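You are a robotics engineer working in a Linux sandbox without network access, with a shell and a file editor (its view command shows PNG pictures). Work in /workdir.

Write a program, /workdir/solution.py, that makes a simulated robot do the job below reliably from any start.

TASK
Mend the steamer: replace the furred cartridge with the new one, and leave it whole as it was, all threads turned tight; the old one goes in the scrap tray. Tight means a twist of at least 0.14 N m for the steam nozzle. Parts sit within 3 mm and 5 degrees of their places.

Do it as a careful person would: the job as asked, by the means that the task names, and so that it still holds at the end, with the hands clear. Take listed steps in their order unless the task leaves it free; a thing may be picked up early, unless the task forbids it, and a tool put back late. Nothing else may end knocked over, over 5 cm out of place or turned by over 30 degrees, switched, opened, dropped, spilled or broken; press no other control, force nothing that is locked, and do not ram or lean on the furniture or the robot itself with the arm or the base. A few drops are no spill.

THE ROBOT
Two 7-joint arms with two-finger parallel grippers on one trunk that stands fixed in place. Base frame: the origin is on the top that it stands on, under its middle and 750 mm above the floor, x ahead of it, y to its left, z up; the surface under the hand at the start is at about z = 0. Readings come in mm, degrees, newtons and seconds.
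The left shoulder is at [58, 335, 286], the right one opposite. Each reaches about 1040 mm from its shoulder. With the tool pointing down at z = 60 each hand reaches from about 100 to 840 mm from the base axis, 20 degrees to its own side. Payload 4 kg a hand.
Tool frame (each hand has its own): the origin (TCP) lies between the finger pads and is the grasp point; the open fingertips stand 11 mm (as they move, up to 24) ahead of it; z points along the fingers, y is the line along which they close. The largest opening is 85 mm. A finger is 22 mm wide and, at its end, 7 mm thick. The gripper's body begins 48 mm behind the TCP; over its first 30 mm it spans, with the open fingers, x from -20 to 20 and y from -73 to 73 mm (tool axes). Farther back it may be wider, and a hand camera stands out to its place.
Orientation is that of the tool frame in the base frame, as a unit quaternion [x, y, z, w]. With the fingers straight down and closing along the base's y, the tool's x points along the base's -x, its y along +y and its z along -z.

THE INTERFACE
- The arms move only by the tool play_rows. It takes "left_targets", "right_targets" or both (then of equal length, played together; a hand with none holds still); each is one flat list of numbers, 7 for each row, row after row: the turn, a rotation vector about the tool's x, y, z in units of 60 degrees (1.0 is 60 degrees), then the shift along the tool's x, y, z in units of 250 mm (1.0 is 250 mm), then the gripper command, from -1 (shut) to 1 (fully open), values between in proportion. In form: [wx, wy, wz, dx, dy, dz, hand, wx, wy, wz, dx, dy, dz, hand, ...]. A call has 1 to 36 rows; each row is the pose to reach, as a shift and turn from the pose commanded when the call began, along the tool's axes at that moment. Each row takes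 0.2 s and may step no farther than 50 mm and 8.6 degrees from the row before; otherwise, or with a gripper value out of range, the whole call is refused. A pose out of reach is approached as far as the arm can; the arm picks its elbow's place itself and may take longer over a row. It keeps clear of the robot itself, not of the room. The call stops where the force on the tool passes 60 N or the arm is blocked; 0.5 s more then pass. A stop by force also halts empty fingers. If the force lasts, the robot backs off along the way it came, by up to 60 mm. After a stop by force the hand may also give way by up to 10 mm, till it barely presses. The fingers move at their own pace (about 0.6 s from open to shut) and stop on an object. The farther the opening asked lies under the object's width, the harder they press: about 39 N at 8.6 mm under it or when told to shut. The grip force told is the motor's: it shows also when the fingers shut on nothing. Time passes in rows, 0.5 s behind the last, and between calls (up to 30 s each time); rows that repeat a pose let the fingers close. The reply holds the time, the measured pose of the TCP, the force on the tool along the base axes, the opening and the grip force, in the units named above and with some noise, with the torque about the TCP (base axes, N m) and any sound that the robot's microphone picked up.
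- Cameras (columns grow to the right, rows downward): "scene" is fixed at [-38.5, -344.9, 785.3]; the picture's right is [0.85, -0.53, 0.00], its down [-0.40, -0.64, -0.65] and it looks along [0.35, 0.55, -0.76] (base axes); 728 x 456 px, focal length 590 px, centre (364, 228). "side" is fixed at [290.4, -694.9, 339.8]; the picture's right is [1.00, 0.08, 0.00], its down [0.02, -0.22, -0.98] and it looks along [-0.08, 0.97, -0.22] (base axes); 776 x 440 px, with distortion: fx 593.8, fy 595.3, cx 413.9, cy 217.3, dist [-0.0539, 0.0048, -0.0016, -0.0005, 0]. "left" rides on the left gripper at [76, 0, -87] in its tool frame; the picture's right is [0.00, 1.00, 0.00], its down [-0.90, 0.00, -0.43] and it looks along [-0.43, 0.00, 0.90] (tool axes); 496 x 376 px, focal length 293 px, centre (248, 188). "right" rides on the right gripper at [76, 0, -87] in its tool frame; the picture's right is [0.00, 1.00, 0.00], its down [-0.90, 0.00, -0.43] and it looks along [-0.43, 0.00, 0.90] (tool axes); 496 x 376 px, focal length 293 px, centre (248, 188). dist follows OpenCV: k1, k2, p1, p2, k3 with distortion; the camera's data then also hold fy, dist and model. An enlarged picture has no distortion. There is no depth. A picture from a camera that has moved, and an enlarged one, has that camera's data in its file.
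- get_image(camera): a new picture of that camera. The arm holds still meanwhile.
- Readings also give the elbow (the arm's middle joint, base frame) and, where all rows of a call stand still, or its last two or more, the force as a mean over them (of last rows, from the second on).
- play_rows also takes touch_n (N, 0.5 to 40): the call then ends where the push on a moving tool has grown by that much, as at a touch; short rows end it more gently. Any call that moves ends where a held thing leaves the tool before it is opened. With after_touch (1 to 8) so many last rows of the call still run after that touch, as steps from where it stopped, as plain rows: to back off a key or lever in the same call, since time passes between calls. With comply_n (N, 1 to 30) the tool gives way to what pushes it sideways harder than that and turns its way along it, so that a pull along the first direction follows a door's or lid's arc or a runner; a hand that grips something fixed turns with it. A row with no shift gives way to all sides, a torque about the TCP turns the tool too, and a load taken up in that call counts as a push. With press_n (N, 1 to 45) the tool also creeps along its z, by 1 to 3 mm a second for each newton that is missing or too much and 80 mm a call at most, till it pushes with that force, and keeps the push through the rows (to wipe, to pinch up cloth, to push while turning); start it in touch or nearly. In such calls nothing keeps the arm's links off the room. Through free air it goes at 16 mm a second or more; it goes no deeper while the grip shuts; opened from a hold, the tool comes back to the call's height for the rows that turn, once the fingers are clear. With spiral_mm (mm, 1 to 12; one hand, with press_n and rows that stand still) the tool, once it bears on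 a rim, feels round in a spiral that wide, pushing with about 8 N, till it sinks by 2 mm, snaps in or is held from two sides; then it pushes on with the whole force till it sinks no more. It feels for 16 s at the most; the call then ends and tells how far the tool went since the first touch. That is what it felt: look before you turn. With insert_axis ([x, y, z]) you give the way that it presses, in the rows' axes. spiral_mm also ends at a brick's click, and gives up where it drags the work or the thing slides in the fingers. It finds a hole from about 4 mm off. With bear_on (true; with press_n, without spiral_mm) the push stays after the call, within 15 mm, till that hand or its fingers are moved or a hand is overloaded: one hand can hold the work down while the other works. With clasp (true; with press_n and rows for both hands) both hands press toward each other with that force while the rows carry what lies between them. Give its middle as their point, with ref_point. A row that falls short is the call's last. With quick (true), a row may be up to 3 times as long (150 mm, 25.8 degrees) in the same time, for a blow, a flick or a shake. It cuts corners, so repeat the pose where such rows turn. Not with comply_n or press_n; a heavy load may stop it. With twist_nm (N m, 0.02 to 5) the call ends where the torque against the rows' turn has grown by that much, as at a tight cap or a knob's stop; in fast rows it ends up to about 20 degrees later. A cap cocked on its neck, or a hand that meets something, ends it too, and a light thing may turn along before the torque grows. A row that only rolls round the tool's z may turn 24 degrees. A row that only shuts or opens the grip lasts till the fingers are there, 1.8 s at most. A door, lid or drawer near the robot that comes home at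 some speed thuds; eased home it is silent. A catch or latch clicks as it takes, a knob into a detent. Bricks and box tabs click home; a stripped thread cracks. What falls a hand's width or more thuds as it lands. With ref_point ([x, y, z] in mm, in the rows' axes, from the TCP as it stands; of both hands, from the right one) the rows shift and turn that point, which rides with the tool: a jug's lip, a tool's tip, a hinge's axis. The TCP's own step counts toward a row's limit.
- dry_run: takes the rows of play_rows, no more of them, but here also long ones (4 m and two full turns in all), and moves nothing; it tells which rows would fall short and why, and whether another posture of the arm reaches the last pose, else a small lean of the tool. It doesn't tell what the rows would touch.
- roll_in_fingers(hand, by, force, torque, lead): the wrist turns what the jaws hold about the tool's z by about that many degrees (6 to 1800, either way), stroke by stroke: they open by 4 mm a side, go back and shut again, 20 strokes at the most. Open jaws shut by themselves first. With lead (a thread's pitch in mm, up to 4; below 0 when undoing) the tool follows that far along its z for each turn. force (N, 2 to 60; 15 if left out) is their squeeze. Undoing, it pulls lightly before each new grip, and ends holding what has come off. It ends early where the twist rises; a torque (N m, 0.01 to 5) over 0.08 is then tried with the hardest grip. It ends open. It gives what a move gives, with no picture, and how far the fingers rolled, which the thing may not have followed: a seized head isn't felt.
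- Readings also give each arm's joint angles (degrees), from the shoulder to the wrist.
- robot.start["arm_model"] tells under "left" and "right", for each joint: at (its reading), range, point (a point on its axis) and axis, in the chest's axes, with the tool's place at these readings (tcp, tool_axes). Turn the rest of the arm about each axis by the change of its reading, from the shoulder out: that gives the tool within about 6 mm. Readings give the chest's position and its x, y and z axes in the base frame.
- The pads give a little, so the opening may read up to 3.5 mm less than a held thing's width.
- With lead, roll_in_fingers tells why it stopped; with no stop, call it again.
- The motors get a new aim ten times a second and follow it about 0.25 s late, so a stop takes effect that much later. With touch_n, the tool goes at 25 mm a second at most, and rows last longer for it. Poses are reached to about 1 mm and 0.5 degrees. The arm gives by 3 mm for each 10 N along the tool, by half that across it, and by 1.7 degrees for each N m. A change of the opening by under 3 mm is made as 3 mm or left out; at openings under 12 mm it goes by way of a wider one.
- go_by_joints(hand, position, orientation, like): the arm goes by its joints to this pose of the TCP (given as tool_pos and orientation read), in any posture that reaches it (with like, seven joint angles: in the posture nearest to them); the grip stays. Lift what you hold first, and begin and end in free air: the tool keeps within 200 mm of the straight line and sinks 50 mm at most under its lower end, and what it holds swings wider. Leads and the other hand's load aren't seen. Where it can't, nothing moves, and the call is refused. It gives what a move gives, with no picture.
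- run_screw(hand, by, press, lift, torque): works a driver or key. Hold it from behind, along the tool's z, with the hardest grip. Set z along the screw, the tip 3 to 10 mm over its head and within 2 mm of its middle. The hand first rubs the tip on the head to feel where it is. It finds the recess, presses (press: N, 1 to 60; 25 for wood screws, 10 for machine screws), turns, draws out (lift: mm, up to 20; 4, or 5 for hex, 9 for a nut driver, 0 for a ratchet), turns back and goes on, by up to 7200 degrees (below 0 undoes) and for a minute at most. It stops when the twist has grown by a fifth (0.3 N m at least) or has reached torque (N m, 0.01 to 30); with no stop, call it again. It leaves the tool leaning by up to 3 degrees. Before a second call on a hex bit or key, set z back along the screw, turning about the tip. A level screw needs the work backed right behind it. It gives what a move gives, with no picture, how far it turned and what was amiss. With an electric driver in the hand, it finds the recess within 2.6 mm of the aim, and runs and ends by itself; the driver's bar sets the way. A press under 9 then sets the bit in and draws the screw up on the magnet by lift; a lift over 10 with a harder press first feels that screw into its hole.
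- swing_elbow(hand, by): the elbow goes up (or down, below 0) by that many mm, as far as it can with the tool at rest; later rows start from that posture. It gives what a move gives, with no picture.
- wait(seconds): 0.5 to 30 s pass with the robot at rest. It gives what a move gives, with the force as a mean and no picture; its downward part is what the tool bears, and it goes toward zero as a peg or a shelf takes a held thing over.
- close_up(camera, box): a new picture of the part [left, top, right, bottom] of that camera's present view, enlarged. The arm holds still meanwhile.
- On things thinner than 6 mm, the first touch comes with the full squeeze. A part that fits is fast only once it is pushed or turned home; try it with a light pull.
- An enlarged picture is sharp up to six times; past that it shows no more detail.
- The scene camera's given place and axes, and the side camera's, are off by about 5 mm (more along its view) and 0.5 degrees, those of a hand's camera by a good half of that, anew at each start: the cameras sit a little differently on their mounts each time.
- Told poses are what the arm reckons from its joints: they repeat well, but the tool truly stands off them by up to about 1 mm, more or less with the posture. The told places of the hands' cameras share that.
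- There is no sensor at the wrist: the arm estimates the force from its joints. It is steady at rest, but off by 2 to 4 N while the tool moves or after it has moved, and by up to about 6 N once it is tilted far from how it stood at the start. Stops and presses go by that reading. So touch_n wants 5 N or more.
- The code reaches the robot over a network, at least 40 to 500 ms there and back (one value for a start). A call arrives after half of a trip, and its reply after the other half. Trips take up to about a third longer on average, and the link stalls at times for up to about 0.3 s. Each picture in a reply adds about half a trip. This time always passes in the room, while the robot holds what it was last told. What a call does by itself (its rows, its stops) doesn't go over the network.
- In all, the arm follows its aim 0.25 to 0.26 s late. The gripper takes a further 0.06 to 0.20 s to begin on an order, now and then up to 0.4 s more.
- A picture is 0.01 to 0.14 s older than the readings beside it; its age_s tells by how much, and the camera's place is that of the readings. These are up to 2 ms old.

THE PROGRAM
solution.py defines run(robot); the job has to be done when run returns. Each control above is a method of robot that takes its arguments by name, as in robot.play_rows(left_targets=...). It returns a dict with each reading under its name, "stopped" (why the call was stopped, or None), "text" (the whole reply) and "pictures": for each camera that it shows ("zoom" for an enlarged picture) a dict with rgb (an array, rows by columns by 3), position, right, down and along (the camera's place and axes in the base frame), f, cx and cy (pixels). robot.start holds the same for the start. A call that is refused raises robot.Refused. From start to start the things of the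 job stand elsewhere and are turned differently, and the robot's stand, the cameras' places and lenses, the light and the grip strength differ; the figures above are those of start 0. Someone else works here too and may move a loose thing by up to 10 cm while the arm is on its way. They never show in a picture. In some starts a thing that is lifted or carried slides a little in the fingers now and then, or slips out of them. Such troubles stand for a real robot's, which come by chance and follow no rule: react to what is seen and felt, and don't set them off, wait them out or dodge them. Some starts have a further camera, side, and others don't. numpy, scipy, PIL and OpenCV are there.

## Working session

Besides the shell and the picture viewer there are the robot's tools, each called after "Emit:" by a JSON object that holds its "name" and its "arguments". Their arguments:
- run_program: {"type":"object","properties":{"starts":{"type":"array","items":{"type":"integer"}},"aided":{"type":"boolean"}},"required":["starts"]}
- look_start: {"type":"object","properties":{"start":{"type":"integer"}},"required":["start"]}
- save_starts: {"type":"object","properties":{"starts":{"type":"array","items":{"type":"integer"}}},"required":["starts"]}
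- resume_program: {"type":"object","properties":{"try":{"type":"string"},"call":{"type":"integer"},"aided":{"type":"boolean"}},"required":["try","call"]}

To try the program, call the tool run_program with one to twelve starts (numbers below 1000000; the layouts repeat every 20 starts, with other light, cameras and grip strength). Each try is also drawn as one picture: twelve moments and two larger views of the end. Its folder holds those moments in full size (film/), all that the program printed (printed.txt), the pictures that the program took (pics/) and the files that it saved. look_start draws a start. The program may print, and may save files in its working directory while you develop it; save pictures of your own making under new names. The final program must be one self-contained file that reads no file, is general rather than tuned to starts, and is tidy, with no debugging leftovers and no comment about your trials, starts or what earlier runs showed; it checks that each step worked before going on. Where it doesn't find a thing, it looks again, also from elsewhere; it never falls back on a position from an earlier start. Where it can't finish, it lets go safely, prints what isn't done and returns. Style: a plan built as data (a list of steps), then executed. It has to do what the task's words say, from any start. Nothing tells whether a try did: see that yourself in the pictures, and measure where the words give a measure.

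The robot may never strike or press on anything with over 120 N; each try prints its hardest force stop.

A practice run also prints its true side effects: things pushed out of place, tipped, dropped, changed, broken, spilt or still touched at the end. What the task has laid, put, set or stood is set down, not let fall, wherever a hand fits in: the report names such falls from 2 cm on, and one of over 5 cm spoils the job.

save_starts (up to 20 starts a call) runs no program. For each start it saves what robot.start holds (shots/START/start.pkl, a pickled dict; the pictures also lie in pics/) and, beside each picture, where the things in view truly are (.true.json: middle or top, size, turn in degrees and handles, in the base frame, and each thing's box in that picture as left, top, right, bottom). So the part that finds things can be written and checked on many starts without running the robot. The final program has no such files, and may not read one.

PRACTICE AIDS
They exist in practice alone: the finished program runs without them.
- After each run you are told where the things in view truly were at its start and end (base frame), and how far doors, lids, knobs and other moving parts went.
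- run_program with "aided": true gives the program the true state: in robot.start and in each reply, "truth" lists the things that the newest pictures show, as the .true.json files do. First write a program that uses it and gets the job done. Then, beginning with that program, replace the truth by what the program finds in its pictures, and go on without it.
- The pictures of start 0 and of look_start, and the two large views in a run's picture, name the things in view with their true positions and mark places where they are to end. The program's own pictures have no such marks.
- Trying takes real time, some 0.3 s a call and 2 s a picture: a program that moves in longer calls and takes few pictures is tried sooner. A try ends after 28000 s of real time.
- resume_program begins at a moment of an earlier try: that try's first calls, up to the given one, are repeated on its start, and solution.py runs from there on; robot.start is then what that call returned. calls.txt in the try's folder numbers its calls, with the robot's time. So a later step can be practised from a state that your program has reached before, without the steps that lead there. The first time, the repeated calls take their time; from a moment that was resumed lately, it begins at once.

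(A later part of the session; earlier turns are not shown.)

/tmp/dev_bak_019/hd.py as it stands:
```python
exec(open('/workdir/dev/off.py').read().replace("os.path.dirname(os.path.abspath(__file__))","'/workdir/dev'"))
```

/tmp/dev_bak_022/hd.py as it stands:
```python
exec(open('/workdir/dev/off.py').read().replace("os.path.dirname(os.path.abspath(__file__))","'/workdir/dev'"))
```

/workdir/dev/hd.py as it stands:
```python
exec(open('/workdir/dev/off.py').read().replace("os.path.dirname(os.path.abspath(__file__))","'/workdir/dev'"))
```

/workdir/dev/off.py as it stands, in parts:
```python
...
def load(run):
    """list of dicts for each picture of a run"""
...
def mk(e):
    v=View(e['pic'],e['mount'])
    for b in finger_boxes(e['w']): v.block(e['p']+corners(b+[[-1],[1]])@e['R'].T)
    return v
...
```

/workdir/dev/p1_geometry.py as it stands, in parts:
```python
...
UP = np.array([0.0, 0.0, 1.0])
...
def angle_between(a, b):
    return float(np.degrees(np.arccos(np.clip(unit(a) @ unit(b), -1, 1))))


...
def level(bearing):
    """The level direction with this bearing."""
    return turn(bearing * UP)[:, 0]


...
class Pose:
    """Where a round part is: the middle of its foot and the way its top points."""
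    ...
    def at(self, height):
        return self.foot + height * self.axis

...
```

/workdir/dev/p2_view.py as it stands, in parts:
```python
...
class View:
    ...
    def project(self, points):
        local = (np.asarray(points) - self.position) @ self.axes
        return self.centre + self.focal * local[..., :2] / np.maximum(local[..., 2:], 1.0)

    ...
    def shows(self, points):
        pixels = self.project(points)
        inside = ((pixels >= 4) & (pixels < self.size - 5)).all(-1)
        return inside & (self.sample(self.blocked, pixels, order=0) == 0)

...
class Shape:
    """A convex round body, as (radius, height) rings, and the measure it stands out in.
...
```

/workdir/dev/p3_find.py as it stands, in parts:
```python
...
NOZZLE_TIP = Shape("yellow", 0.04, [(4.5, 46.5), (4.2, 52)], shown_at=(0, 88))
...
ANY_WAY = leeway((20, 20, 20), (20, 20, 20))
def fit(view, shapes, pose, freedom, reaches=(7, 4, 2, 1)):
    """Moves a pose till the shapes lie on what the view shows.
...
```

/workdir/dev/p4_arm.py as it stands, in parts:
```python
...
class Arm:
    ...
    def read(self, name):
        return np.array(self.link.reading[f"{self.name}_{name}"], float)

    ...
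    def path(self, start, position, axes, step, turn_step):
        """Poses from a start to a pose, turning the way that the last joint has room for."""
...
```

View /tmp/a.png

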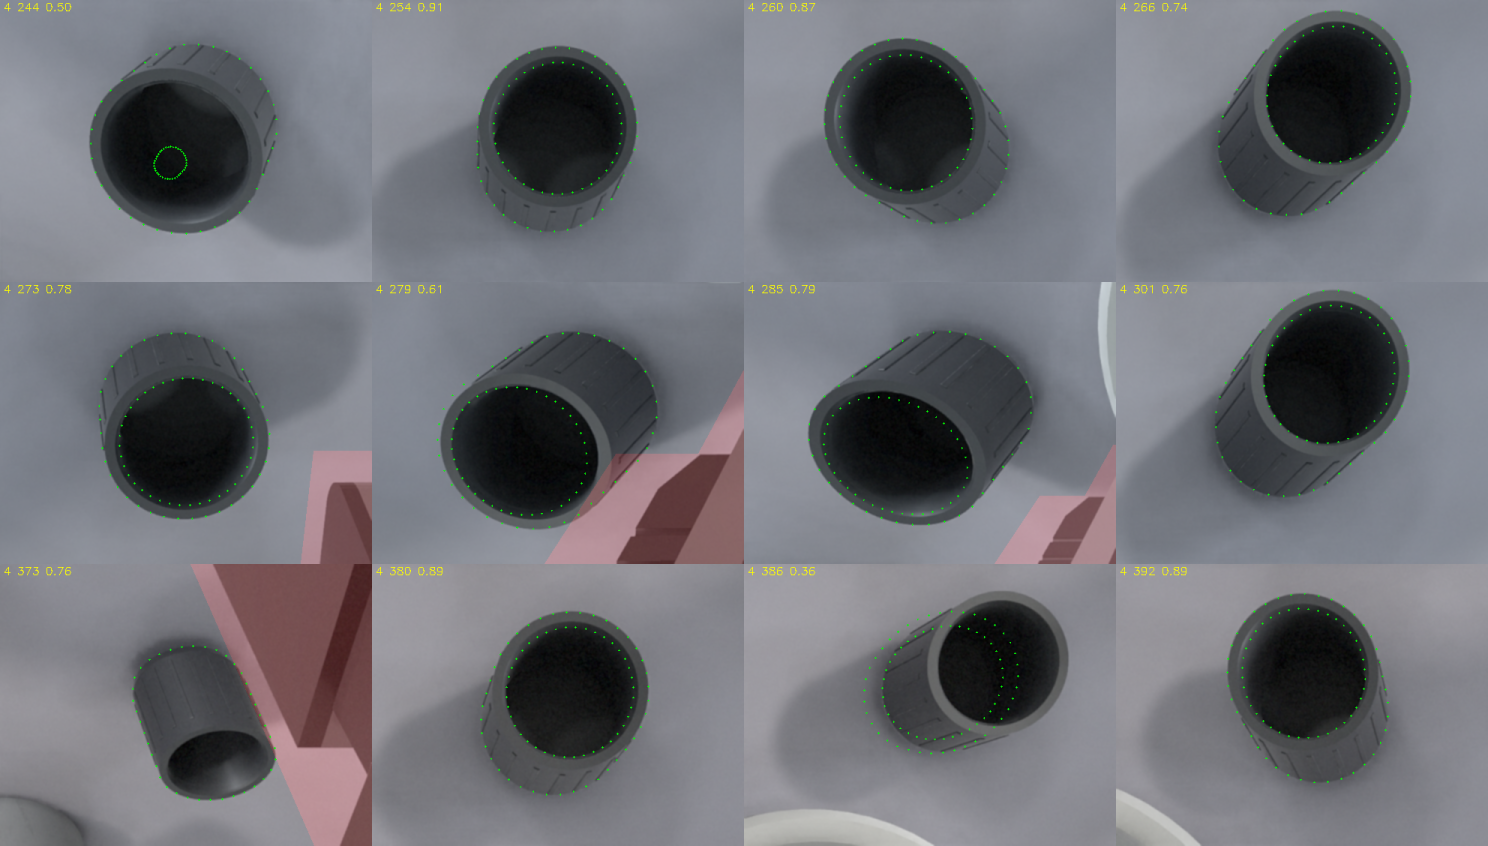

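```bash
cd /workdir/dev && cat > t43.py <<'E'
exec(open('/workdir/dev/hd.py').read())
import multiprocessing as mp
D=[]
for run in ['023_start4','023_start5','023_start7','023_start13']+[os.path.basename(d) for d in glob.glob('/workdir/runs/022_*')]:
    got={}
    for e in load(run):
        t=e['truth'].get('steam nozzle')
        if not t or not e['where'].endswith('sight') or t['centre'][2]>40: continue
        c=np.array(t['centre'],float); v=mk(e)
        if not(np.linalg.norm(v.project(c)-v.size/2)<110 and v.shows(c[None])[0]): continue
        key=(round(t['tilt']/10),*np.round(v.position/40))
        if key in got: continue
        got[key]=1
        axis=UP if t['tilt']==0 else -UP if t['tilt']==180 else level(-133 if run=='023_start5' else -124)
        D.append((e,Pose(c-25.5*axis,axis),t['tilt']))
pickle.dump([(e,p.foot,p.axis,t) for e,p,t in D],open('/tmp/noz.pkl','wb'))
VS=[(22,[(25.8, 0), (27.6, 1.6), (27.6, 39.2), (25.8, 44.7), (5, 45.6)],0.12),
(23,[(25.8, 0), (27.6, 1.6), (27.6, 39.2), (25.8, 44.7), (5, 45.6)],0.12),
(23,[(27.3, 0), (27.6, 1.6), (27.6, 39.2), (25.8, 44.7), (5, 45.6)],0.12),
(23,[(27.3, 0), (27.6, 1.6), (27.6, 39.2), (25.8, 44.7), (5, 45.6)],0.06),
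(23.5,[(27.3, 0), (27.6, 1.6), (27.6, 39.2), (25.8, 44.7), (5, 45.6)],0.06),
(23,[(27.6, 0), (27.6, 41), (25.3, 45), (5, 45.6)],0.06),
]
def one(k):
    rm,rings,cm=VS[k]
    S=[Shape("dark",0.08,rings),NOZZLE_TIP,Shape("dark",cm,[(rm,0),(rm,0.2)],shown_at=(125,180))]
    out={}
    for e,p0,t in D:
        v=mk(e); p,q=fit(v,S,p0,ANY_WAY); d=p.at(25)-p0.at(25)
        a=angle_between(v.position-p0.at(25),p0.axis)
        out.setdefault((t,t==90 and a>88),[]).append([np.hypot(*d[:2]),d[2],angle_between(p.axis,p0.axis),q])
    return out
for k,out in enumerate(mp.Pool(2).map(one,range(len(VS)))):
    for t,r in sorted(out.items()):
        r=np.array(r); print(k,t[0],int(t[1]),len(r),'med',np.median(r,0),'max',abs(r).max(0)[:3],'q',np.percentile(r[:,3],[0,10]))
E
time python t43.py
```

```text
0 0 0 56 med [ 0.66 -0.51  0.5   0.96] max [4.77 1.42 1.1 ] q [0.7  0.92]
0 90 0 4 med [ 1.01 -0.26  2.04  0.87] max [3.71 1.88 3.47] q [0.79 0.81]
0 90 1 3 med [0.55 1.49 2.05 0.75] max [1.71 2.74 2.1 ] q [0.74 0.74]
0 180 0 29 med [2.8  6.92 2.55 0.74] max [ 7.06 23.78 17.17] q [0.37 0.59]
1 0 0 56 med [ 0.66 -0.51  0.5   0.96] max [4.77 1.42 1.1 ] q [0.7  0.92]
1 90 0 4 med [ 1.01 -0.26  2.04  0.87] max [3.71 1.88 3.47] q [0.79 0.81]
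1 90 1 3 med [0.55 1.49 2.05 0.75] max [1.71 2.74 2.1 ] q [0.74 0.74]
1 180 0 29 med [2.21 4.11 1.19 0.84] max [ 6.18  7.23 21.06] q [0.7  0.75]
2 0 0 56 med [ 0.66 -0.57  0.53  0.95] max [6.19 3.69 1.26] q [0.71 0.92]
2 90 0 4 med [ 1.52 -3.21  1.92  0.85] max [4.77 5.16 3.58] q [0.82 0.83]
2 90 1 3 med [0.7  0.43 2.16 0.75] max [1.9  2.78 2.18] q [0.75 0.75]
2 180 0 29 med [2.02 1.84 0.74 0.84] max [ 6.17  7.26 20.61] q [0.67 0.7 ]
3 0 0 56 med [ 0.66 -0.57  0.53  0.95] max [6.19 3.69 1.26] q [0.71 0.92]
3 90 0 4 med [ 1.52 -3.21  1.92  0.85] max [4.77 5.16 3.58] q [0.82 0.83]
3 90 1 3 med [0.7  0.43 2.16 0.75] max [1.9  2.78 2.18] q [0.75 0.75]
3 180 0 29 med [2.02 1.84 0.74 0.84] max [ 6.17  7.26 20.61] q [0.67 0.7 ]
4 0 0 56 med [ 0.66 -0.57  0.53  0.95] max [6.19 3.69 1.26] q [0.71 0.92]
4 90 0 4 med [ 1.52 -3.21  1.92  0.85] max [4.77 5.16 3.58] q [0.82 0.83]
4 90 1 3 med [0.7  0.43 2.16 0.75] max [1.9  2.78 2.18] q [0.75 0.75]
4 180 0 29 med [1.58 0.45 0.93 0.89] max [ 6.63  6.83 21.36] q [0.46 0.79]
5 0 0 56 med [ 0.73 -1.01  0.85  0.96] max [17.52 12.13  2.78] q [0.76 0.89]
5 90 0 4 med [ 2.01 -4.79  2.04  0.87] max [5.18 7.26 3.64] q [0.84 0.84]
5 90 1 3 med [0.61 1.11 2.62 0.75] max [2.02 3.07 2.63] q [0.73 0.73]
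5 180 0 29 med [ 1.64 -1.05  0.98  0.69] max [ 6.96  6.78 23.21] q [0.53 0.56]
real	0m16.784s
user	0m24.491s
sys	0m0.893s
```

```bash
cd /workdir/dev; ls; wc -l p*.py; cat build.sh; cat p1_geometry.py p2_view.py
```

```text
build.sh
devtail.py
ed.py
hd.py
i1.py
inj.py
lg.sh
mk.sh
mont.py
off.py
p1_geometry.py
p2_view.py
p2_vision.py
p3_find.py
p4_arm.py
p5_job.py
pr.sh
sm.py
t1.py
t2.py
t3.py
t30.py
t31.py
t32.py
t33.py
t34.py
t35.py
t36.py
t37.py
t38.py
t39.py
t4.py
t40.py
t41.py
t42.py
t43.py
t5.py
t6.py
t7.py
t8.py
t9.py
tw.py
x.py
x9.py
xlib.py
  119 p1_geometry.py
  161 p2_view.py
  178 p2_vision.py
  205 p3_find.py
  266 p4_arm.py
  721 p5_job.py
 1650 total
#!/bin/bash
# build.sh [dev] [extra.py]
cd /workdir/dev
cat p1_geometry.py p2_view.py p3_find.py p4_arm.py p5_job.py > ../solution.py
[ "$1" = dev ] && cat devtail.py >> ../solution.py
[ -n "$2" ] && cat "$2" >> ../solution.py
python3 -m pyflakes ../solution.py 2>/dev/null | grep -v redefinition; python3 -c "import ast;ast.parse(open('../solution.py').read())"; wc -l ../solution.py
"""Mends the steamer: dome off, nozzle off, cartridge changed, nozzle tight, dome on.

Lengths are in mm, angles in degrees, forces in N and torques in N m.
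"""

import itertools
import re
from collections import namedtuple

import cv2
import numpy as np
from scipy import ndimage
from scipy.optimize import least_squares
from scipy.spatial import cKDTree
from scipy.spatial.transform import Rotation

# ---------------------------------------------------------------- geometry

UP = np.array([0.0, 0.0, 1.0])


def unit(vector):
    return np.asarray(vector, float) / max(np.linalg.norm(vector), 1e-12)


def wrapped(angle):
    return (angle + 180) % 360 - 180


def turn(vector):
    """The rotation matrix of a rotation vector."""
    return Rotation.from_rotvec(np.asarray(vector, float), degrees=True).as_matrix()


def turn_between(axes, other):
    """The rotation vector, in the first axes, that leads to the other axes."""
    return Rotation.from_matrix(axes.T @ other).as_rotvec(degrees=True)


def angle_between(a, b):
    return float(np.degrees(np.arccos(np.clip(unit(a) @ unit(b), -1, 1))))


def swing(a, b):
    """The shortest rotation vector that takes one direction to another."""
    return unit(np.cross(a, b)) * angle_between(a, b)


def level(bearing):
    """The level direction with this bearing."""
    return turn(bearing * UP)[:, 0]


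def bearing_of(direction):
    return float(np.degrees(np.arctan2(direction[1], direction[0])))


def tool_axes(yaw, lean=(0, 0, 0)):
    """Fingers down and then leant; at yaw 0 the camera is on the side of the robot."""
    return turn(lean) @ turn(yaw * UP) @ np.diag([-1.0, 1.0, -1.0])


def yaw_and_lean(axes):
    lean = swing(-UP, axes[:, 2])
    return bearing_of(turn(-lean) @ -axes[:, 0]), lean


def axes_round(axis):
    """Right-handed axes whose third one is the given direction."""
    side = unit(np.cross([0, 1, 0] if abs(axis[1]) < 0.9 else [1, 0, 0], axis))
    return np.column_stack([side, np.cross(axis, side), axis])


def at_height(point, z):
    return np.array([point[0], point[1], z], float)


def apart(a, b):
    """The distance of two points as seen from above."""
    return float(np.hypot(a[0] - b[0], a[1] - b[1]))


def circles(rings, count=72):
    """Points on circles round the z axis, each given by its radius and height."""
    angles = np.linspace(0, 2 * np.pi, count, endpoint=False)
    return np.vstack([np.column_stack([r * np.cos(angles), r * np.sin(angles), [h] * count])
                      for r, h in rings])


def corners(box):
    return np.array(list(itertools.product(*np.transpose(box))))


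class Pose:
    """Where a round part is: the middle of its foot and the way its top points."""

    def __init__(self, foot, axis=UP):
        self.foot, self.axis = np.array(foot, float), unit(axis)

    @property
    def tilt(self):
        return angle_between(self.axis, UP)

    def at(self, height):
        return self.foot + height * self.axis

    def place(self, points):
        """Points of the part's own frame, where they are with the part in this pose."""
        return self.foot + points @ axes_round(self.axis).T

    def moved(self, position, axes):
        return Pose(position + axes @ self.foot, axes @ self.axis)

    def seen_from(self, position, axes):
        return Pose(axes.T @ (self.foot - position), axes.T @ self.axis)

    def flipped(self, length):
        return Pose(self.at(length), -self.axis)


# ---------------------------------------------------------------- pictures

class View:
    """A picture, its camera, and the colour measures that tell the parts apart."""

    def __init__(self, picture, mount):
        self.rgb = cv2.GaussianBlur(picture["rgb"].astype(np.float32), (0, 0), 0.9)
        self.told_position = np.array(picture["position"], float)
        told = np.column_stack([picture["right"], picture["down"], picture["along"]])
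        self.told_axes = Rotation.from_matrix(told).as_matrix()
        self.focal = float(picture["f"])
        self.centre = np.array([picture["cx"], picture["cy"]], float) - 0.5
        self.size = np.array(self.rgb.shape[1::-1])
        self.blocked = np.zeros(self.rgb.shape[:2], np.uint8)
        self.known_dots = {}
        red, green, blue = np.moveaxis(self.rgb, -1, 0)
        total = red + green + blue + 24
        blueness = (blue - red) / total
        self.measures = {"dark": -0.5 * np.log(total),
                         "blue": 0.15 * np.tanh((blueness - np.median(blueness)) / 0.15),
                         "yellow": (np.minimum(red, green) - blue) / total,
                         "red": (red - np.maximum(green, blue)) / total}
        self.correct(mount)

    def correct(self, mount):
        """Applies the shift and turn by which the camera sits off its told place."""
        self.position = self.told_position + self.told_axes @ mount[:3]
        self.axes = self.told_axes @ turn(mount[3:])

    def project(self, points):
        local = (np.asarray(points) - self.position) @ self.axes
        return self.centre + self.focal * local[..., :2] / np.maximum(local[..., 2:], 1.0)

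    def on_level(self, pixels, z):
        flat = (np.asarray(pixels, float) - self.centre) / self.focal
        ray = np.concatenate([flat, np.ones_like(flat[..., :1])], -1) @ self.axes.T
        return self.position + ray * (z - self.position[2]) / np.minimum(ray[..., 2:], -1e-3)

    def scale(self, point):
        """Pixels to the mm at a point."""
        return self.focal / max(float((point - self.position) @ self.axes[:, 2]), 1.0)

    def hull(self, points):
        """Those points that make up the silhouette of them all, and their pixels."""
        pixels = self.project(points).astype(np.float32)
        order = cv2.convexHull(pixels, returnPoints=False).ravel()
        return points[order], pixels[order]

    def block(self, points):
        """Leaves out of account what the convex body of these points covers."""
        outline = np.clip(self.hull(points)[1], -20000, 20000)
        cv2.fillConvexPoly(self.blocked, np.round(outline).astype(np.int32), 1)

    def shows(self, points):
        pixels = self.project(points)
        inside = ((pixels >= 4) & (pixels < self.size - 5)).all(-1)
        return inside & (self.sample(self.blocked, pixels, order=0) == 0)

    def dots(self, size):
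        """The middles of the spots that are darker than all that lies this far round them."""
        if size not in self.known_dots:
            dark = cv2.GaussianBlur(self.measures["dark"], (0, 0), size / 7)
            ring = cv2.circle(np.zeros((2 * size + 1,) * 2, np.uint8), (size, size), size, 1)
            depth = dark - cv2.dilate(dark, ring) - 0.025
            labels, count = ndimage.label((depth > 0) & (self.blocked == 0))
            middles = ndimage.center_of_mass(depth, labels, range(1, count + 1))
            self.known_dots[size] = np.reshape(middles, (-1, 2))[:, ::-1]
        return self.known_dots[size]

    @staticmethod
    def sample(image, pixels, order=1):
        where = [pixels[..., 1], pixels[..., 0]]
        return ndimage.map_coordinates(image, where, order=order, mode="nearest")


Match = namedtuple("Match", "points normals pixels expected")


class Shape:
    """A convex round body, as (radius, height) rings, and the measure it stands out in.

    Between the two heights called striped its silhouette cannot be trusted.
    It shows only to a camera whose angle off the part's axis lies within shown_at.
    """

    def __init__(self, measure, contrast, rings, striped=(0, 0), shown_at=(0, 180)):
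        self.measure, self.contrast, self.points = measure, contrast, circles(rings)
        self.striped, self.shown_at = striped, shown_at
        self.radius = max(radius for radius, _ in rings)
        self.middle = 0.5 * (rings[0][1] + rings[-1][1])

    def faces(self, view, pose):
        angle = angle_between(view.position - pose.at(self.middle), pose.axis)
        return self.shown_at[0] <= angle <= self.shown_at[1]

    def outline(self, view, pose, count=90):
        """Points spread along the silhouette, with its outward normals in the picture."""
        points, pixels = view.hull(pose.place(self.points))
        sides = np.roll(pixels, -1, 0) - pixels
        lengths = np.linalg.norm(sides, axis=1) + 1e-9
        ends = np.cumsum(lengths)
        along = (np.arange(count) + 0.5) / count * ends[-1]
        side = np.searchsorted(ends, along)
        share = (1 - (ends[side] - along) / lengths[side])[:, None]
        spread = points[side] * (1 - share) + np.roll(points, -1, 0)[side] * share
        normals = sides[side][:, ::-1] * [1, -1] / lengths[side, None]
        outward = np.sign(((pixels[side] - pixels.mean(0)) * normals).sum(1))
        return spread, normals * outward[:, None]

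    def match(self, view, pose, reach):
        """Pairs points of the silhouette with the edges within reach of them."""
        points, normals = self.outline(view, pose)
        heights = (points - pose.foot) @ pose.axis
        shown = view.shows(points) & ((heights <= self.striped[0]) | (heights >= self.striped[1]))
        points, normals = points[shown], normals[shown]
        span = int(np.clip(reach * view.scale(pose.at(self.middle)), 3, 60))
        steps = np.arange(-span - 2, span + 3)
        pixels = view.project(points)
        values = view.sample(view.measures[self.measure],
                             pixels[:, None] + steps[:, None] * normals[:, None])
        drop = 0.5 * (values[:, :-4] + values[:, 1:-3] - values[:, 3:-1] - values[:, 4:])
        drop *= 1 - 0.3 * (steps[2:-2] / span) ** 2
        best = np.clip(drop.argmax(1), 1, 2 * span - 1)
        before, peak, after = (drop[np.arange(len(best)), best + step] for step in (-1, 0, 1))
        shift = best - span + 0.5 * (after - before) / np.maximum(2 * peak - before - after, 1e-6)
        found = (peak > 0.5 * self.contrast) & (peak >= before) & (peak >= after)
        edges = pixels + shift[:, None] * normals
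        return Match(points[found], normals[found], edges[found], max(len(points), 30))


class Holes:
    """Circles of small dark holes in a ball round the foot, as (radius, height, number)."""

    def __init__(self, rings, steps=180):
        self.points = circles([ring[:2] for ring in rings], steps)
        self.shares = np.repeat([ring[2] / steps for ring in rings], steps)

    @staticmethod
    def faces(view, pose):
        return True

    def match(self, view, pose, reach):
        """Pairs the dots in the picture with the nearest points of the circles."""
        points = pose.place(self.points)
        outward, sight = points - pose.foot, view.position - points
        facing = (outward * sight).sum(1) > 0.25 * np.linalg.norm(
            outward, axis=1) * np.linalg.norm(sight, axis=1)
        shown = facing & view.shows(points)
        scale = view.scale(pose.at(50))
        dots = view.dots(int(np.clip(3.6 * scale + 1.5, 2, 25)))
        if not shown.any():
            return Match(points[:0], dots[:0], dots[:0], 25)
        gaps, nearest = cKDTree(view.project(points[shown])).query(dots)
        near = gaps < (reach + 1) * scale
        points = points[shown][nearest[near]]
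        along = view.project(points + 0.01 * np.cross(pose.axis, points - pose.foot))
        along -= view.project(points)
        normals = along[:, ::-1] * [1, -1] / np.linalg.norm(along, axis=1)[:, None]
        return Match(points, normals, dots[near], max(self.shares[shown].sum(), 25))
```

```bash
cd /workdir/dev; cat p3_find.py
```

```text
# ---------------------------------------------------------------- the steamer's parts

class Part:
    """A part: how it looks, the room it takes, where it is held and where it belongs."""

    def __init__(self, name, shapes, profile, seat_z=0.0, grip_at=0.0, width=0.0,
                 tilts=(90, 55)):
        self.name, self.shapes, self.middle = name, shapes, shapes[0].middle
        self.radius, self.length = np.max(profile, axis=0)
        shares = np.arange(0, len(profile) - 0.9, 1 / 8)
        self.surface = circles(np.column_stack(
            [np.interp(shares, range(len(profile)), column) for column in zip(*profile)]), 48)
        self.seat_z = seat_z        # its foot over the table in the whole steamer
        self.grip_at = grip_at      # the grasp point over its foot
        self.width = width          # between the fingers
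        self.tilts = tilts          # how it may lie or lean when it does not stand


PLATE_Z, NECK_Z = 60.0, 72.0
NOZZLE_LOOSE_Z, THREAD_LEAD = 67.5, 3.0 / 360
TRAY_SIDES, TRAY_RIM_Z, TRAY_FLOOR_Z = (100.0, 120.0), 30.0, 4.0

NECK = Shape("yellow", 0.04, [(22.7, 63), (22.7, 70), (21.6, NECK_Z)])
KNOB = Shape("dark", 0.12, [(15.7, 84.5), (15.7, 85.3), (13.9, 103), (13.1, 105.1), (11, 106)])
DOME_HOLES = Holes([(38.6, 78.2, 12), (54.3, 69.2, 18), (67.4, 57, 22), (77.2, 40.5, 26)])
NOZZLE_BODY = Shape("dark", 0.08, [(25.8, 0), (27.6, 1.6), (27.6, 39.2), (25.8, 44.7), (5, 45.6)])
NOZZLE_TIP = Shape("yellow", 0.04, [(4.5, 46.5), (4.2, 52)], shown_at=(0, 88))
NOZZLE_MOUTH = Shape("dark", 0.12, [(22.0, 0), (22.0, 0.2)], shown_at=(125, 180))
CARTRIDGE_RINGS = [(16.1, 0), (17.1, 2.2), (17.1, 67.7), (15.5, 70)]
CARTRIDGE_PROFILE = [(17, 0), (17, 70), (0, 70)]

BASE = Part("base", [NECK], [(95, 0), (95, 52), (80, PLATE_Z), (23, PLATE_Z), (23, NECK_Z)])
DOME = Part("dome", [KNOB, DOME_HOLES], [(85.5, 0), (77, 41), (54, 70), (16, 86), (14, 106)],
            seat_z=52.0, grip_at=110.0, width=27.0, tilts=(22, 45))
NOZZLE = Part("nozzle", [NOZZLE_BODY, NOZZLE_TIP, NOZZLE_MOUTH], [(27.5, 0), (27.5, 43), (4, 51)],
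              seat_z=PLATE_Z, grip_at=34.0, width=54.5, tilts=(90, 55, 20, 170))
OLD = Part("old cartridge", [Shape("yellow", 0.04, CARTRIDGE_RINGS)], CARTRIDGE_PROFILE,
           seat_z=27.0, grip_at=70.0, width=34.0)
NEW = Part("new cartridge", [Shape("blue", 0.05, CARTRIDGE_RINGS, striped=(5, 32))],
           CARTRIDGE_PROFILE, seat_z=27.0, grip_at=70.0, width=34.0)
CARTRIDGES = (OLD, NEW)


# ---------------------------------------------------------------- finding things

def leeway(shifts, turns=(0, 0, 0), axes=np.eye(3)):
    """How far a pose may be off along and about each of the axes, as rows for fit."""
    rows = np.diag([*shifts, *turns]) @ np.kron(np.eye(2), axes.T)
    return rows[rows.any(1)]


ON_LEVEL = leeway((20, 20, 0))
UPRIGHT = leeway((20, 20, 20))
ANY_WAY = leeway((20, 20, 20), (20, 20, 20))


def fit(view, shapes, pose, freedom, reaches=(7, 4, 2, 1)):
    """Moves a pose till the shapes lie on what the view shows.

    Returns the pose and its quality: the share of the shapes that the view bears out.
    """
    start, pivot, amounts = pose, shapes[0].middle, np.zeros(len(freedom))
    facing = [shape for shape in shapes if shape.faces(view, pose)]

    def posed(values):
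        change = values @ freedom
        axis = turn(change[3:]) @ start.axis
        return Pose(start.at(pivot) + change[:3] - pivot * axis, axis)

    def misses(values):
        trial = posed(values)
        moved = trial.foot + (points - pose.foot) @ turn(swing(pose.axis, trial.axis)).T
        return ((view.project(moved) - pixels) * normals).sum(1) / view.scale(pose.at(pivot))

    def cost(values, soft):
        off = misses(values)
        return np.append(np.sign(off) * soft * np.sqrt(np.log1p((off / soft) ** 2)), 0.3 * values)

    for reach in reaches:
        matches = [shape.match(view, pose, reach) for shape in facing]
        points, normals, pixels = (np.vstack(column) for column in list(zip(*matches))[:3])
        if len(points) < 15:
            return pose, 0.0
        amounts = least_squares(cost, amounts, args=[0.2 * reach], max_nfev=12, ftol=1e-3).x
        left_over, pose = misses(amounts), posed(amounts)
    borne_out = np.abs(left_over) < max(0.7, 0.8 / view.scale(pose.at(pivot)))
    groups = np.split(borne_out, np.cumsum([len(match.points) for match in matches])[:-1])
    shares = [min(group.sum() / match.expected, 1) for group, match in zip(groups, matches)]
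    trust = 0.79 if len(facing) == 1 < len(shapes) else 1   # a bare outline has no way up
    return pose, trust * float(np.mean(shares) + np.min(shares)) / 2


def best(fits):
    return max(fits, key=lambda entry: entry[1])


def blobs(view, measure, contrast):
    """The convex outlines of the patches that stand out in a measure, at several levels."""
    if view.blocked.all():
        return
    values = np.where(view.blocked > 0, -np.inf, view.measures[measure])
    lowest, highest = np.percentile(values[view.blocked == 0], [50, 99.95])
    for threshold in np.linspace(lowest + contrast, max(highest, lowest + contrast), 8)[:-1]:
        mask = cv2.morphologyEx((values > threshold).astype(np.uint8), cv2.MORPH_OPEN,
                                np.ones((3, 3), np.uint8))
        for contour in cv2.findContours(mask, cv2.RETR_LIST, cv2.CHAIN_APPROX_SIMPLE)[0]:
            if cv2.contourArea(contour) > 60:
                yield cv2.convexHull(contour)[:, 0].astype(np.float32)


def guesses(view, part, levels, any_way):
    """Poses of a part, on the given levels, that cover a patch of its colour; best first."""
    shape, scored = part.shapes[0], []
    for blob, z in itertools.product(blobs(view, shape.measure, shape.contrast), levels):
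        middle, sides, angle = cv2.minAreaRect(
            view.on_level(blob, z + shape.middle)[:, :2].astype(np.float32))
        if not 1.2 * shape.radius < min(sides) < 3.2 * shape.radius:
            continue
        poses = [Pose(at_height(middle, z))]
        if any_way:
            for bearing, tilt in itertools.product(range(0, 360, 45), np.radians(part.tilts)):
                axis = np.sin(tilt) * level(angle + bearing) + np.cos(tilt) * UP
                height = z + part.radius * np.sin(tilt) + shape.middle * abs(np.cos(tilt))
                centre = view.on_level(view.project(at_height(middle, z + shape.middle)), height)
                poses.append(Pose(centre - shape.middle * axis, axis))
        for pose in poses:
            model = view.hull(pose.place(shape.points[::4]))[1]
            both = cv2.intersectConvexConvex(blob, model)[0]
            scored.append((both / (cv2.contourArea(blob) + cv2.contourArea(model) - both), pose))
    kept = []
    for overlap, pose in sorted(scored, key=lambda entry: -entry[0]):
        if overlap > 0.55 and not any(np.linalg.norm(pose.foot - other.foot) < 12 for other in kept):
            kept.append(pose)
    return kept


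def spot(view, part, levels, freedom):
    """The pose of a part that a close view bears out best, and its quality."""
    found = (None, 0.0)
    for pose in guesses(view, part, levels, freedom is ANY_WAY)[:40]:
        found = best([found, fit(view, part.shapes, pose, freedom)])
        if found[1] > 0.85:
            break
    return found


def stripes_down(view, pose):
    """The new cartridge's pose, turned over if the white stripes show nearer to its top."""
    def blueness(heights):
        points = pose.place(circles([(NEW.radius, height) for height in heights]))
        outward = points - pose.foot - np.outer((points - pose.foot) @ pose.axis, pose.axis)
        sight = view.position - points
        facing = (outward * sight).sum(1) > 0.15 * NEW.radius * np.linalg.norm(sight, axis=1)
        seen = view.project(points[facing & view.shows(points)])
        return view.sample(view.measures["blue"], seen).mean() if len(seen) > 30 else np.nan

    heights = np.arange(17, 28, 2)
    wrong = blueness(heights) > blueness(NEW.length - heights) + 0.015
    return pose.flipped(NEW.length) if wrong else pose


def spot_tray(view):
    """The corners of the red tray's rim, or None."""
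    best, least = None, 22.0
    for blob in blobs(view, "red", 0.08):
        box = cv2.minAreaRect(view.on_level(blob, TRAY_RIM_Z)[:, :2].astype(np.float32))
        miss = np.abs(np.sort(box[1]) - TRAY_SIDES).max()
        if miss < least:
            best, least = np.array([at_height(xy, TRAY_RIM_Z) for xy in cv2.boxPoints(box)]), miss
    return best


def bare_table(view, places, tolerance):
    """For each place on the table, how far it lies from anything that the view shows there."""
    smooth = np.log(cv2.GaussianBlur(view.rgb, (0, 0), 1.0) + 8)
    slope = np.linalg.norm(np.gradient(smooth, axis=(0, 1)), axis=0).max(-1)
    busy = cv2.dilate((slope > tolerance).astype(np.uint8), np.ones((3, 3), np.uint8))
    cell, origin = 4.0, np.array([-100.0, -700.0])
    grid = np.zeros((225, 350, 3))
    grid[..., :2] = origin + cell * np.moveaxis(np.indices(grid.shape[:2]), 0, -1)
    bare = view.shows(grid) & (view.sample(busy, view.project(grid), order=0) == 0)
    room = cell * ndimage.distance_transform_edt(bare)
    return view.sample(room, ((places[:, :2] - origin) / cell)[:, ::-1])


def camera_mount(sightings, height):
    """How the camera sits off its told place, from views of one point from several sides.

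    Returns that mount, the point, and the most by which a view disagrees with them.
    """
    pixels = [view.project(point) for view, point in sightings]
    middle = at_height(np.mean([point for _, point in sightings], axis=0), height)
    spread = np.array([2, 2, 3, 0.3, 0.3, 0.3, 30, 30])

    def misses(values):
        point, parts = middle + at_height(values[6:], 0), []
        for (view, _), pixel in zip(sightings, pixels):
            view.correct(values[:6])
            parts.append((view.project(point) - pixel) / view.scale(point))
        return np.concatenate(parts)

    values = least_squares(lambda v: np.append(misses(v) / 0.15, v / spread), np.zeros(8)).x
    return values[:6], middle + at_height(values[6:], 0), np.abs(misses(values)).max()
```

```bash
cd /workdir/dev; cat p4_arm.py
```

```text
# ---------------------------------------------------------------- the arms

FULL_OPENING = 85.0
TOUCH = 10.0
EASY_REACH = (270.0, 700.0)     # from the shoulder, as seen from above
HAND_BODY = np.array([[[-20, -73, -100], [20, 73, -48]],      # links
                      [[-46, -46, -320], [46, 46, -95]],      # wrist
                      [[40, -25, -120], [107, 25, -76]],      # camera
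                      [[-62, -20, -120], [-38, 20, -78]],     # box opposite the camera
                      [[40, -30, -200], [85, 30, -160]]], float)


class Trouble(Exception):
    """Something is not as it should be; the step begins afresh."""


def fingertips(opening):
    """How far the fingertips stand ahead of the grasp point."""
    return np.interp(opening, [0, 34, 54, FULL_OPENING], [24, 22.7, 19.6, 11])


def finger_boxes(opening):
    """The fingers as boxes in the tool frame, each a lowest and a highest corner."""
    half, tip = opening / 2, fingertips(opening)
    finger = np.array([[[-11, half, tip - 16], [11, half + 8, tip]],
                       [[-12, half, tip - 46], [12, half + 14, tip - 16]],
                       [[-20, half, tip - 75], [20, half + 33, tip - 46]]])
    return np.concatenate([finger, np.sort(finger * [1, -1, 1], axis=1)])


def clearance(position, axes, opening, points):
    """How near a hand in this pose comes to the points or the table."""
    boxes = np.concatenate([finger_boxes(opening), HAND_BODY])
    local = (points[np.linalg.norm(points - position, axis=1) < 330] - position) @ axes
    gaps = np.maximum(np.maximum(boxes[:, :1] - local, local - boxes[:, 1:]), 0)
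    lowest = position[2] + (boxes * axes[2]).min(1).sum(1).min()
    return min(np.linalg.norm(gaps, axis=-1).min(initial=100.0), 2 * (lowest - 4))


class Link:
    """The robot, its latest readings and the sounds that it has heard."""

    def __init__(self, robot):
        self.robot, self.reading, self.sounds = robot, robot.start, []

    def call(self, control, **arguments):
        try:
            reply = getattr(self.robot, control)(**arguments)
        except self.robot.Refused as refusal:
            raise Trouble(f"{control} was refused: {refusal}") from refusal
        if "left_tool_pos" in reply:
            self.reading = reply
        self.sounds += re.findall(r"heard: (.*)", reply["text"])
        return reply


class Arm:
    """One arm: the pose it was last told, its camera and what it holds."""

    def __init__(self, link, name):
        self.link, self.name, self.side = link, name, 1 if name == "left" else -1
        joints = np.array(link.robot.start["arm_model"][name]["point"])
        self.shoulder = joints[1] + link.reading["chest position"]
        self.position, self.axes = self.measured()
        self.readings = 1   # how many readings the told pose is reckoned from
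        self.opening = FULL_OPENING
        self.held, self.hold = None, None
        self.mount, self.calibrated = np.zeros(6), False
        self.plain = View(link.robot.start["pictures"][name], self.mount)
        self.camera_at = self.axes.T @ (self.plain.position - self.position)
        self.camera_axes = self.axes.T @ self.plain.axes

    def read(self, name):
        return np.array(self.link.reading[f"{self.name}_{name}"], float)

    def measured(self):
        return self.read("tool_pos"), Rotation.from_quat(self.read("orientation")).as_matrix()

    @property
    def yaw(self):
        return yaw_and_lean(self.axes)[0]

    def easy_yaw(self, position):
        """The yaw at which the last joint is in the middle of its range."""
        return bearing_of(position - self.shoulder) + 180

    def strain(self, position):
        """How far a place lies outside the ring in which the arm works with ease."""
        reach = apart(position, self.shoulder)
        return abs(reach - np.clip(reach, *EASY_REACH))

    def hang(self, axes):
        """How far the fingers, or what they hold, reach below the grasp point."""
        points = [corners(box) for box in (*finger_boxes(0), *finger_boxes(85), *HAND_BODY)]
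        if self.held:
            points.append(self.hold.place(self.held.surface))
        return -(np.vstack(points) @ axes[2]).min()

    def way(self, start, end, shares):
        """Points on the line between two places, which bows out where it passes the shoulder."""
        points = start + np.outer(shares, end - start)
        outward = (points - self.shoulder) * [1, 1, 0]
        reach = np.linalg.norm(outward, axis=1, keepdims=True)
        least = min(reach[0, 0], reach[-1, 0], 340) - 3
        return points + outward * np.maximum(least / reach - 1, 0)

    def path(self, start, position, axes, step, turn_step):
        """Poses from a start to a pose, turning the way that the last joint has room for."""
        (yaw, lean), (end_yaw, end_lean) = yaw_and_lean(start[1]), yaw_and_lean(axes)
        change = wrapped(end_yaw - yaw)
        roll = change - self.side * self.read("joint angles")[6] - wrapped(
            self.easy_yaw(position) - self.easy_yaw(self.position))
        if abs(roll) > 180 and abs(change) > 0.1:
            change -= 360 * np.sign(roll)
        legs = np.diff(self.way(start[0], position, np.linspace(0, 1, 41)), axis=0)
        count = int(1 + max(len(legs) * np.linalg.norm(legs, axis=1).max() / step,
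                            (abs(change) + np.linalg.norm(end_lean - lean)) / turn_step) - 1e-6)
        shares = np.linspace(0, 1, max(count, 1) + 1)
        return [(point, tool_axes(yaw + share * change, lean + share * (end_lean - lean)))
                for share, point in zip(shares, self.way(start[0], position, shares))][1:]

    def rows(self, poses):
        rows, last = [], np.zeros(3)
        for position, axes in poses:
            vector = turn_between(self.axes, axes)
            if vector @ last < 0 and np.linalg.norm(last) > 90:
                vector -= 360 * unit(vector)
            shift = self.axes.T @ (position - self.position)
            rows += [*vector / 60, *shift / 250, 2 * self.opening / FULL_OPENING - 1]
            last = vector
        return {f"{self.name}_targets": [float(value) for value in rows]}

    def reaches(self, position, axes, height, back):
        """Whether the arm can go across at a height and come to a pose along the tool's axis."""
        hover = position - back * axes[:, 2]
        start = (at_height(self.position, max(self.position[2], height)), self.axes)
        across = self.path(start, at_height(hover, max(hover[2], height)), axes, 80, 30)
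        rows = self.rows([start, *across, (hover, axes), (position, axes)])
        return "fall short" not in self.link.call("dry_run", **rows)["text"]

    def play(self, poses, **options):
        """Plays the poses as rows. Returns False if a touch or a twist ended them early."""
        size = 36 if np.linalg.norm(turn_between(self.axes, poses[0][1])) < 4.5 else 21
        for first in range(0, len(poses), size):
            chunk = poses[first:first + size]
            reply = self.link.call("play_rows", **self.rows(chunk), **options)
            self.position, self.axes = chunk[-1]
            short = "out of reach" in reply["text"]
            if reply["stopped"] or short or "press_n" in options:
                self.reckon(anew=True)
            elif (len(chunk) > 2 and (self.opening or self.held)
                  and np.linalg.norm(self.read("contact_force")) < 8):
                self.reckon(anew=np.linalg.norm(self.measured()[0] - self.position) > 3)
            if self.held and self.read("grip_width") < self.held.width - 8:
                part, self.held = self.held, None
                raise Trouble(f"the {part.name} has slipped out of the fingers")
            if reply["stopped"] and not options:
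                raise Trouble(f"the {self.name} arm was stopped: {reply['stopped']}")
            if reply["stopped"] or short:
                return False
        return True

    def reckon(self, anew):
        """Keeps the told pose a running mean of the readings, which wander round it."""
        position, axes = self.measured()
        self.readings = 1 if anew else min(self.readings + 1, 6)
        self.position = self.position + (position - self.position) / self.readings
        self.axes = self.axes @ turn(turn_between(self.axes, axes) / self.readings)

    def move(self, position, axes=None, step=30.0, **options):
        axes = self.axes if axes is None else axes
        poses = self.path((self.position, self.axes), position, axes, step, 8.0)
        return self.play(poses, **options)

    def feel(self, position, step=5.0):
        """Goes straight to a place unless it meets something. Returns whether it got there.

        The force reading drifts, so a touch counts only if it comes again at once.
        """
        while not self.move(position, step=step, touch_n=TOUCH):
            touched = self.position
            probe = touched + unit(position - touched) * min(7, np.linalg.norm(position - touched))
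            if not self.move(probe, step=1.0, touch_n=TOUCH):
                return False
        return True

    def bear(self, force, **options):
        """Pushes along the tool's axis with a force, till the tool sinks no more."""
        for _ in range(8):
            before = self.position
            self.play([(self.position, self.axes)] * 10, press_n=force, **options)
            if options or (self.position - before) @ self.axes[:, 2] < 0.5:
                return

    def roll(self, angle, shift, step=22.0, **options):
        """Turns the tool about its own axis, anticlockwise as seen from behind it."""
        shares = np.linspace(0, 1, int(np.ceil(abs(angle) / step)) + 1)[1:]
        return self.play([(self.position + share * shift, self.axes @ turn(-share * angle * UP))
                          for share in shares], **options)

    def twist(self):
        """The torque against a clockwise turn, as seen from above."""
        return self.read("wrist_torque")[2]

    def grip(self, opening):
        self.opening = opening
        self.play([(self.position, self.axes)])

    def shut_on(self, part):
        self.grip(0.0)
        width = self.read("grip_width")
        if abs(width - part.width) > 5:
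            raise Trouble(f"the fingers shut to {width:.0f} mm, not on the {part.name}")

    def let_go(self, part):
        self.held = None
        self.grip(part.width + 22)

    def look(self, points=None, margin=15.0):
        """A picture from the hand's camera, enlarged round the points if there are any."""
        if points is None:
            picture = self.link.call("get_image", camera=self.name)["pictures"][self.name]
        else:
            box = self.box_round(points, margin)
            picture = self.link.call("close_up", camera=self.name, box=box)["pictures"]["zoom"]
        view = View(picture, self.mount)
        position, axes = self.measured()
        for box in finger_boxes(self.read("grip_width")):
            view.block(position + corners(box + [[-1], [1]]) @ axes.T)
        return view

    def box_round(self, points, margin):
        position, axes = self.measured()
        plain = self.plain
        plain.position, plain.axes = position + axes @ self.camera_at, axes @ self.camera_axes
        pixels = np.clip(plain.project(points), 0, plain.size)
        span = np.ptp(pixels, axis=0) + 2 * margin * plain.scale(points.mean(0))
        size = plain.size * np.clip((span / plain.size).max(), 1 / 6, 1)
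        corner = np.clip((pixels.min(0) + pixels.max(0) - size) / 2, 0, plain.size - size)
        return [int(value) for value in (*corner, *(corner + size))]

    def held_pose(self):
        return self.hold.moved(*self.measured())

    def holds_truly(self):
        """Whether the held part lies along the tool's axis."""
        at_pads = self.hold.at(self.held.grip_at - 12)
        return angle_between(self.hold.axis, -UP) < 12 and abs(at_pads[0]) < 4

    def measure_hold(self):
        """Sees how the held part sits in the fingers, since it may have slid."""
        part, pose = self.held, self.held_pose()
        view = self.look(pose.place(part.surface))
        found, quality = fit(view, part.shapes, pose, leeway((0.1, 1, 5), (0.2,) * 3, self.axes))
        for slide, slant in itertools.product((0, 8, 16), (0, 8, -8, 18, -18)):
            if quality < 0.85:
                rotation = turn(slant * self.axes[:, 1])
                start = pose.moved(self.position - rotation @ self.position, rotation)
                start.foot += slide * self.axes[:, 2]
                other = fit(view, part.shapes, start, leeway((5, 1, 5), (1, 6, 1), self.axes))
                if other[1] > quality + 0.1:
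                    found, quality = other
        if quality > 0.4:
            self.hold = found.seen_from(*self.measured())
```

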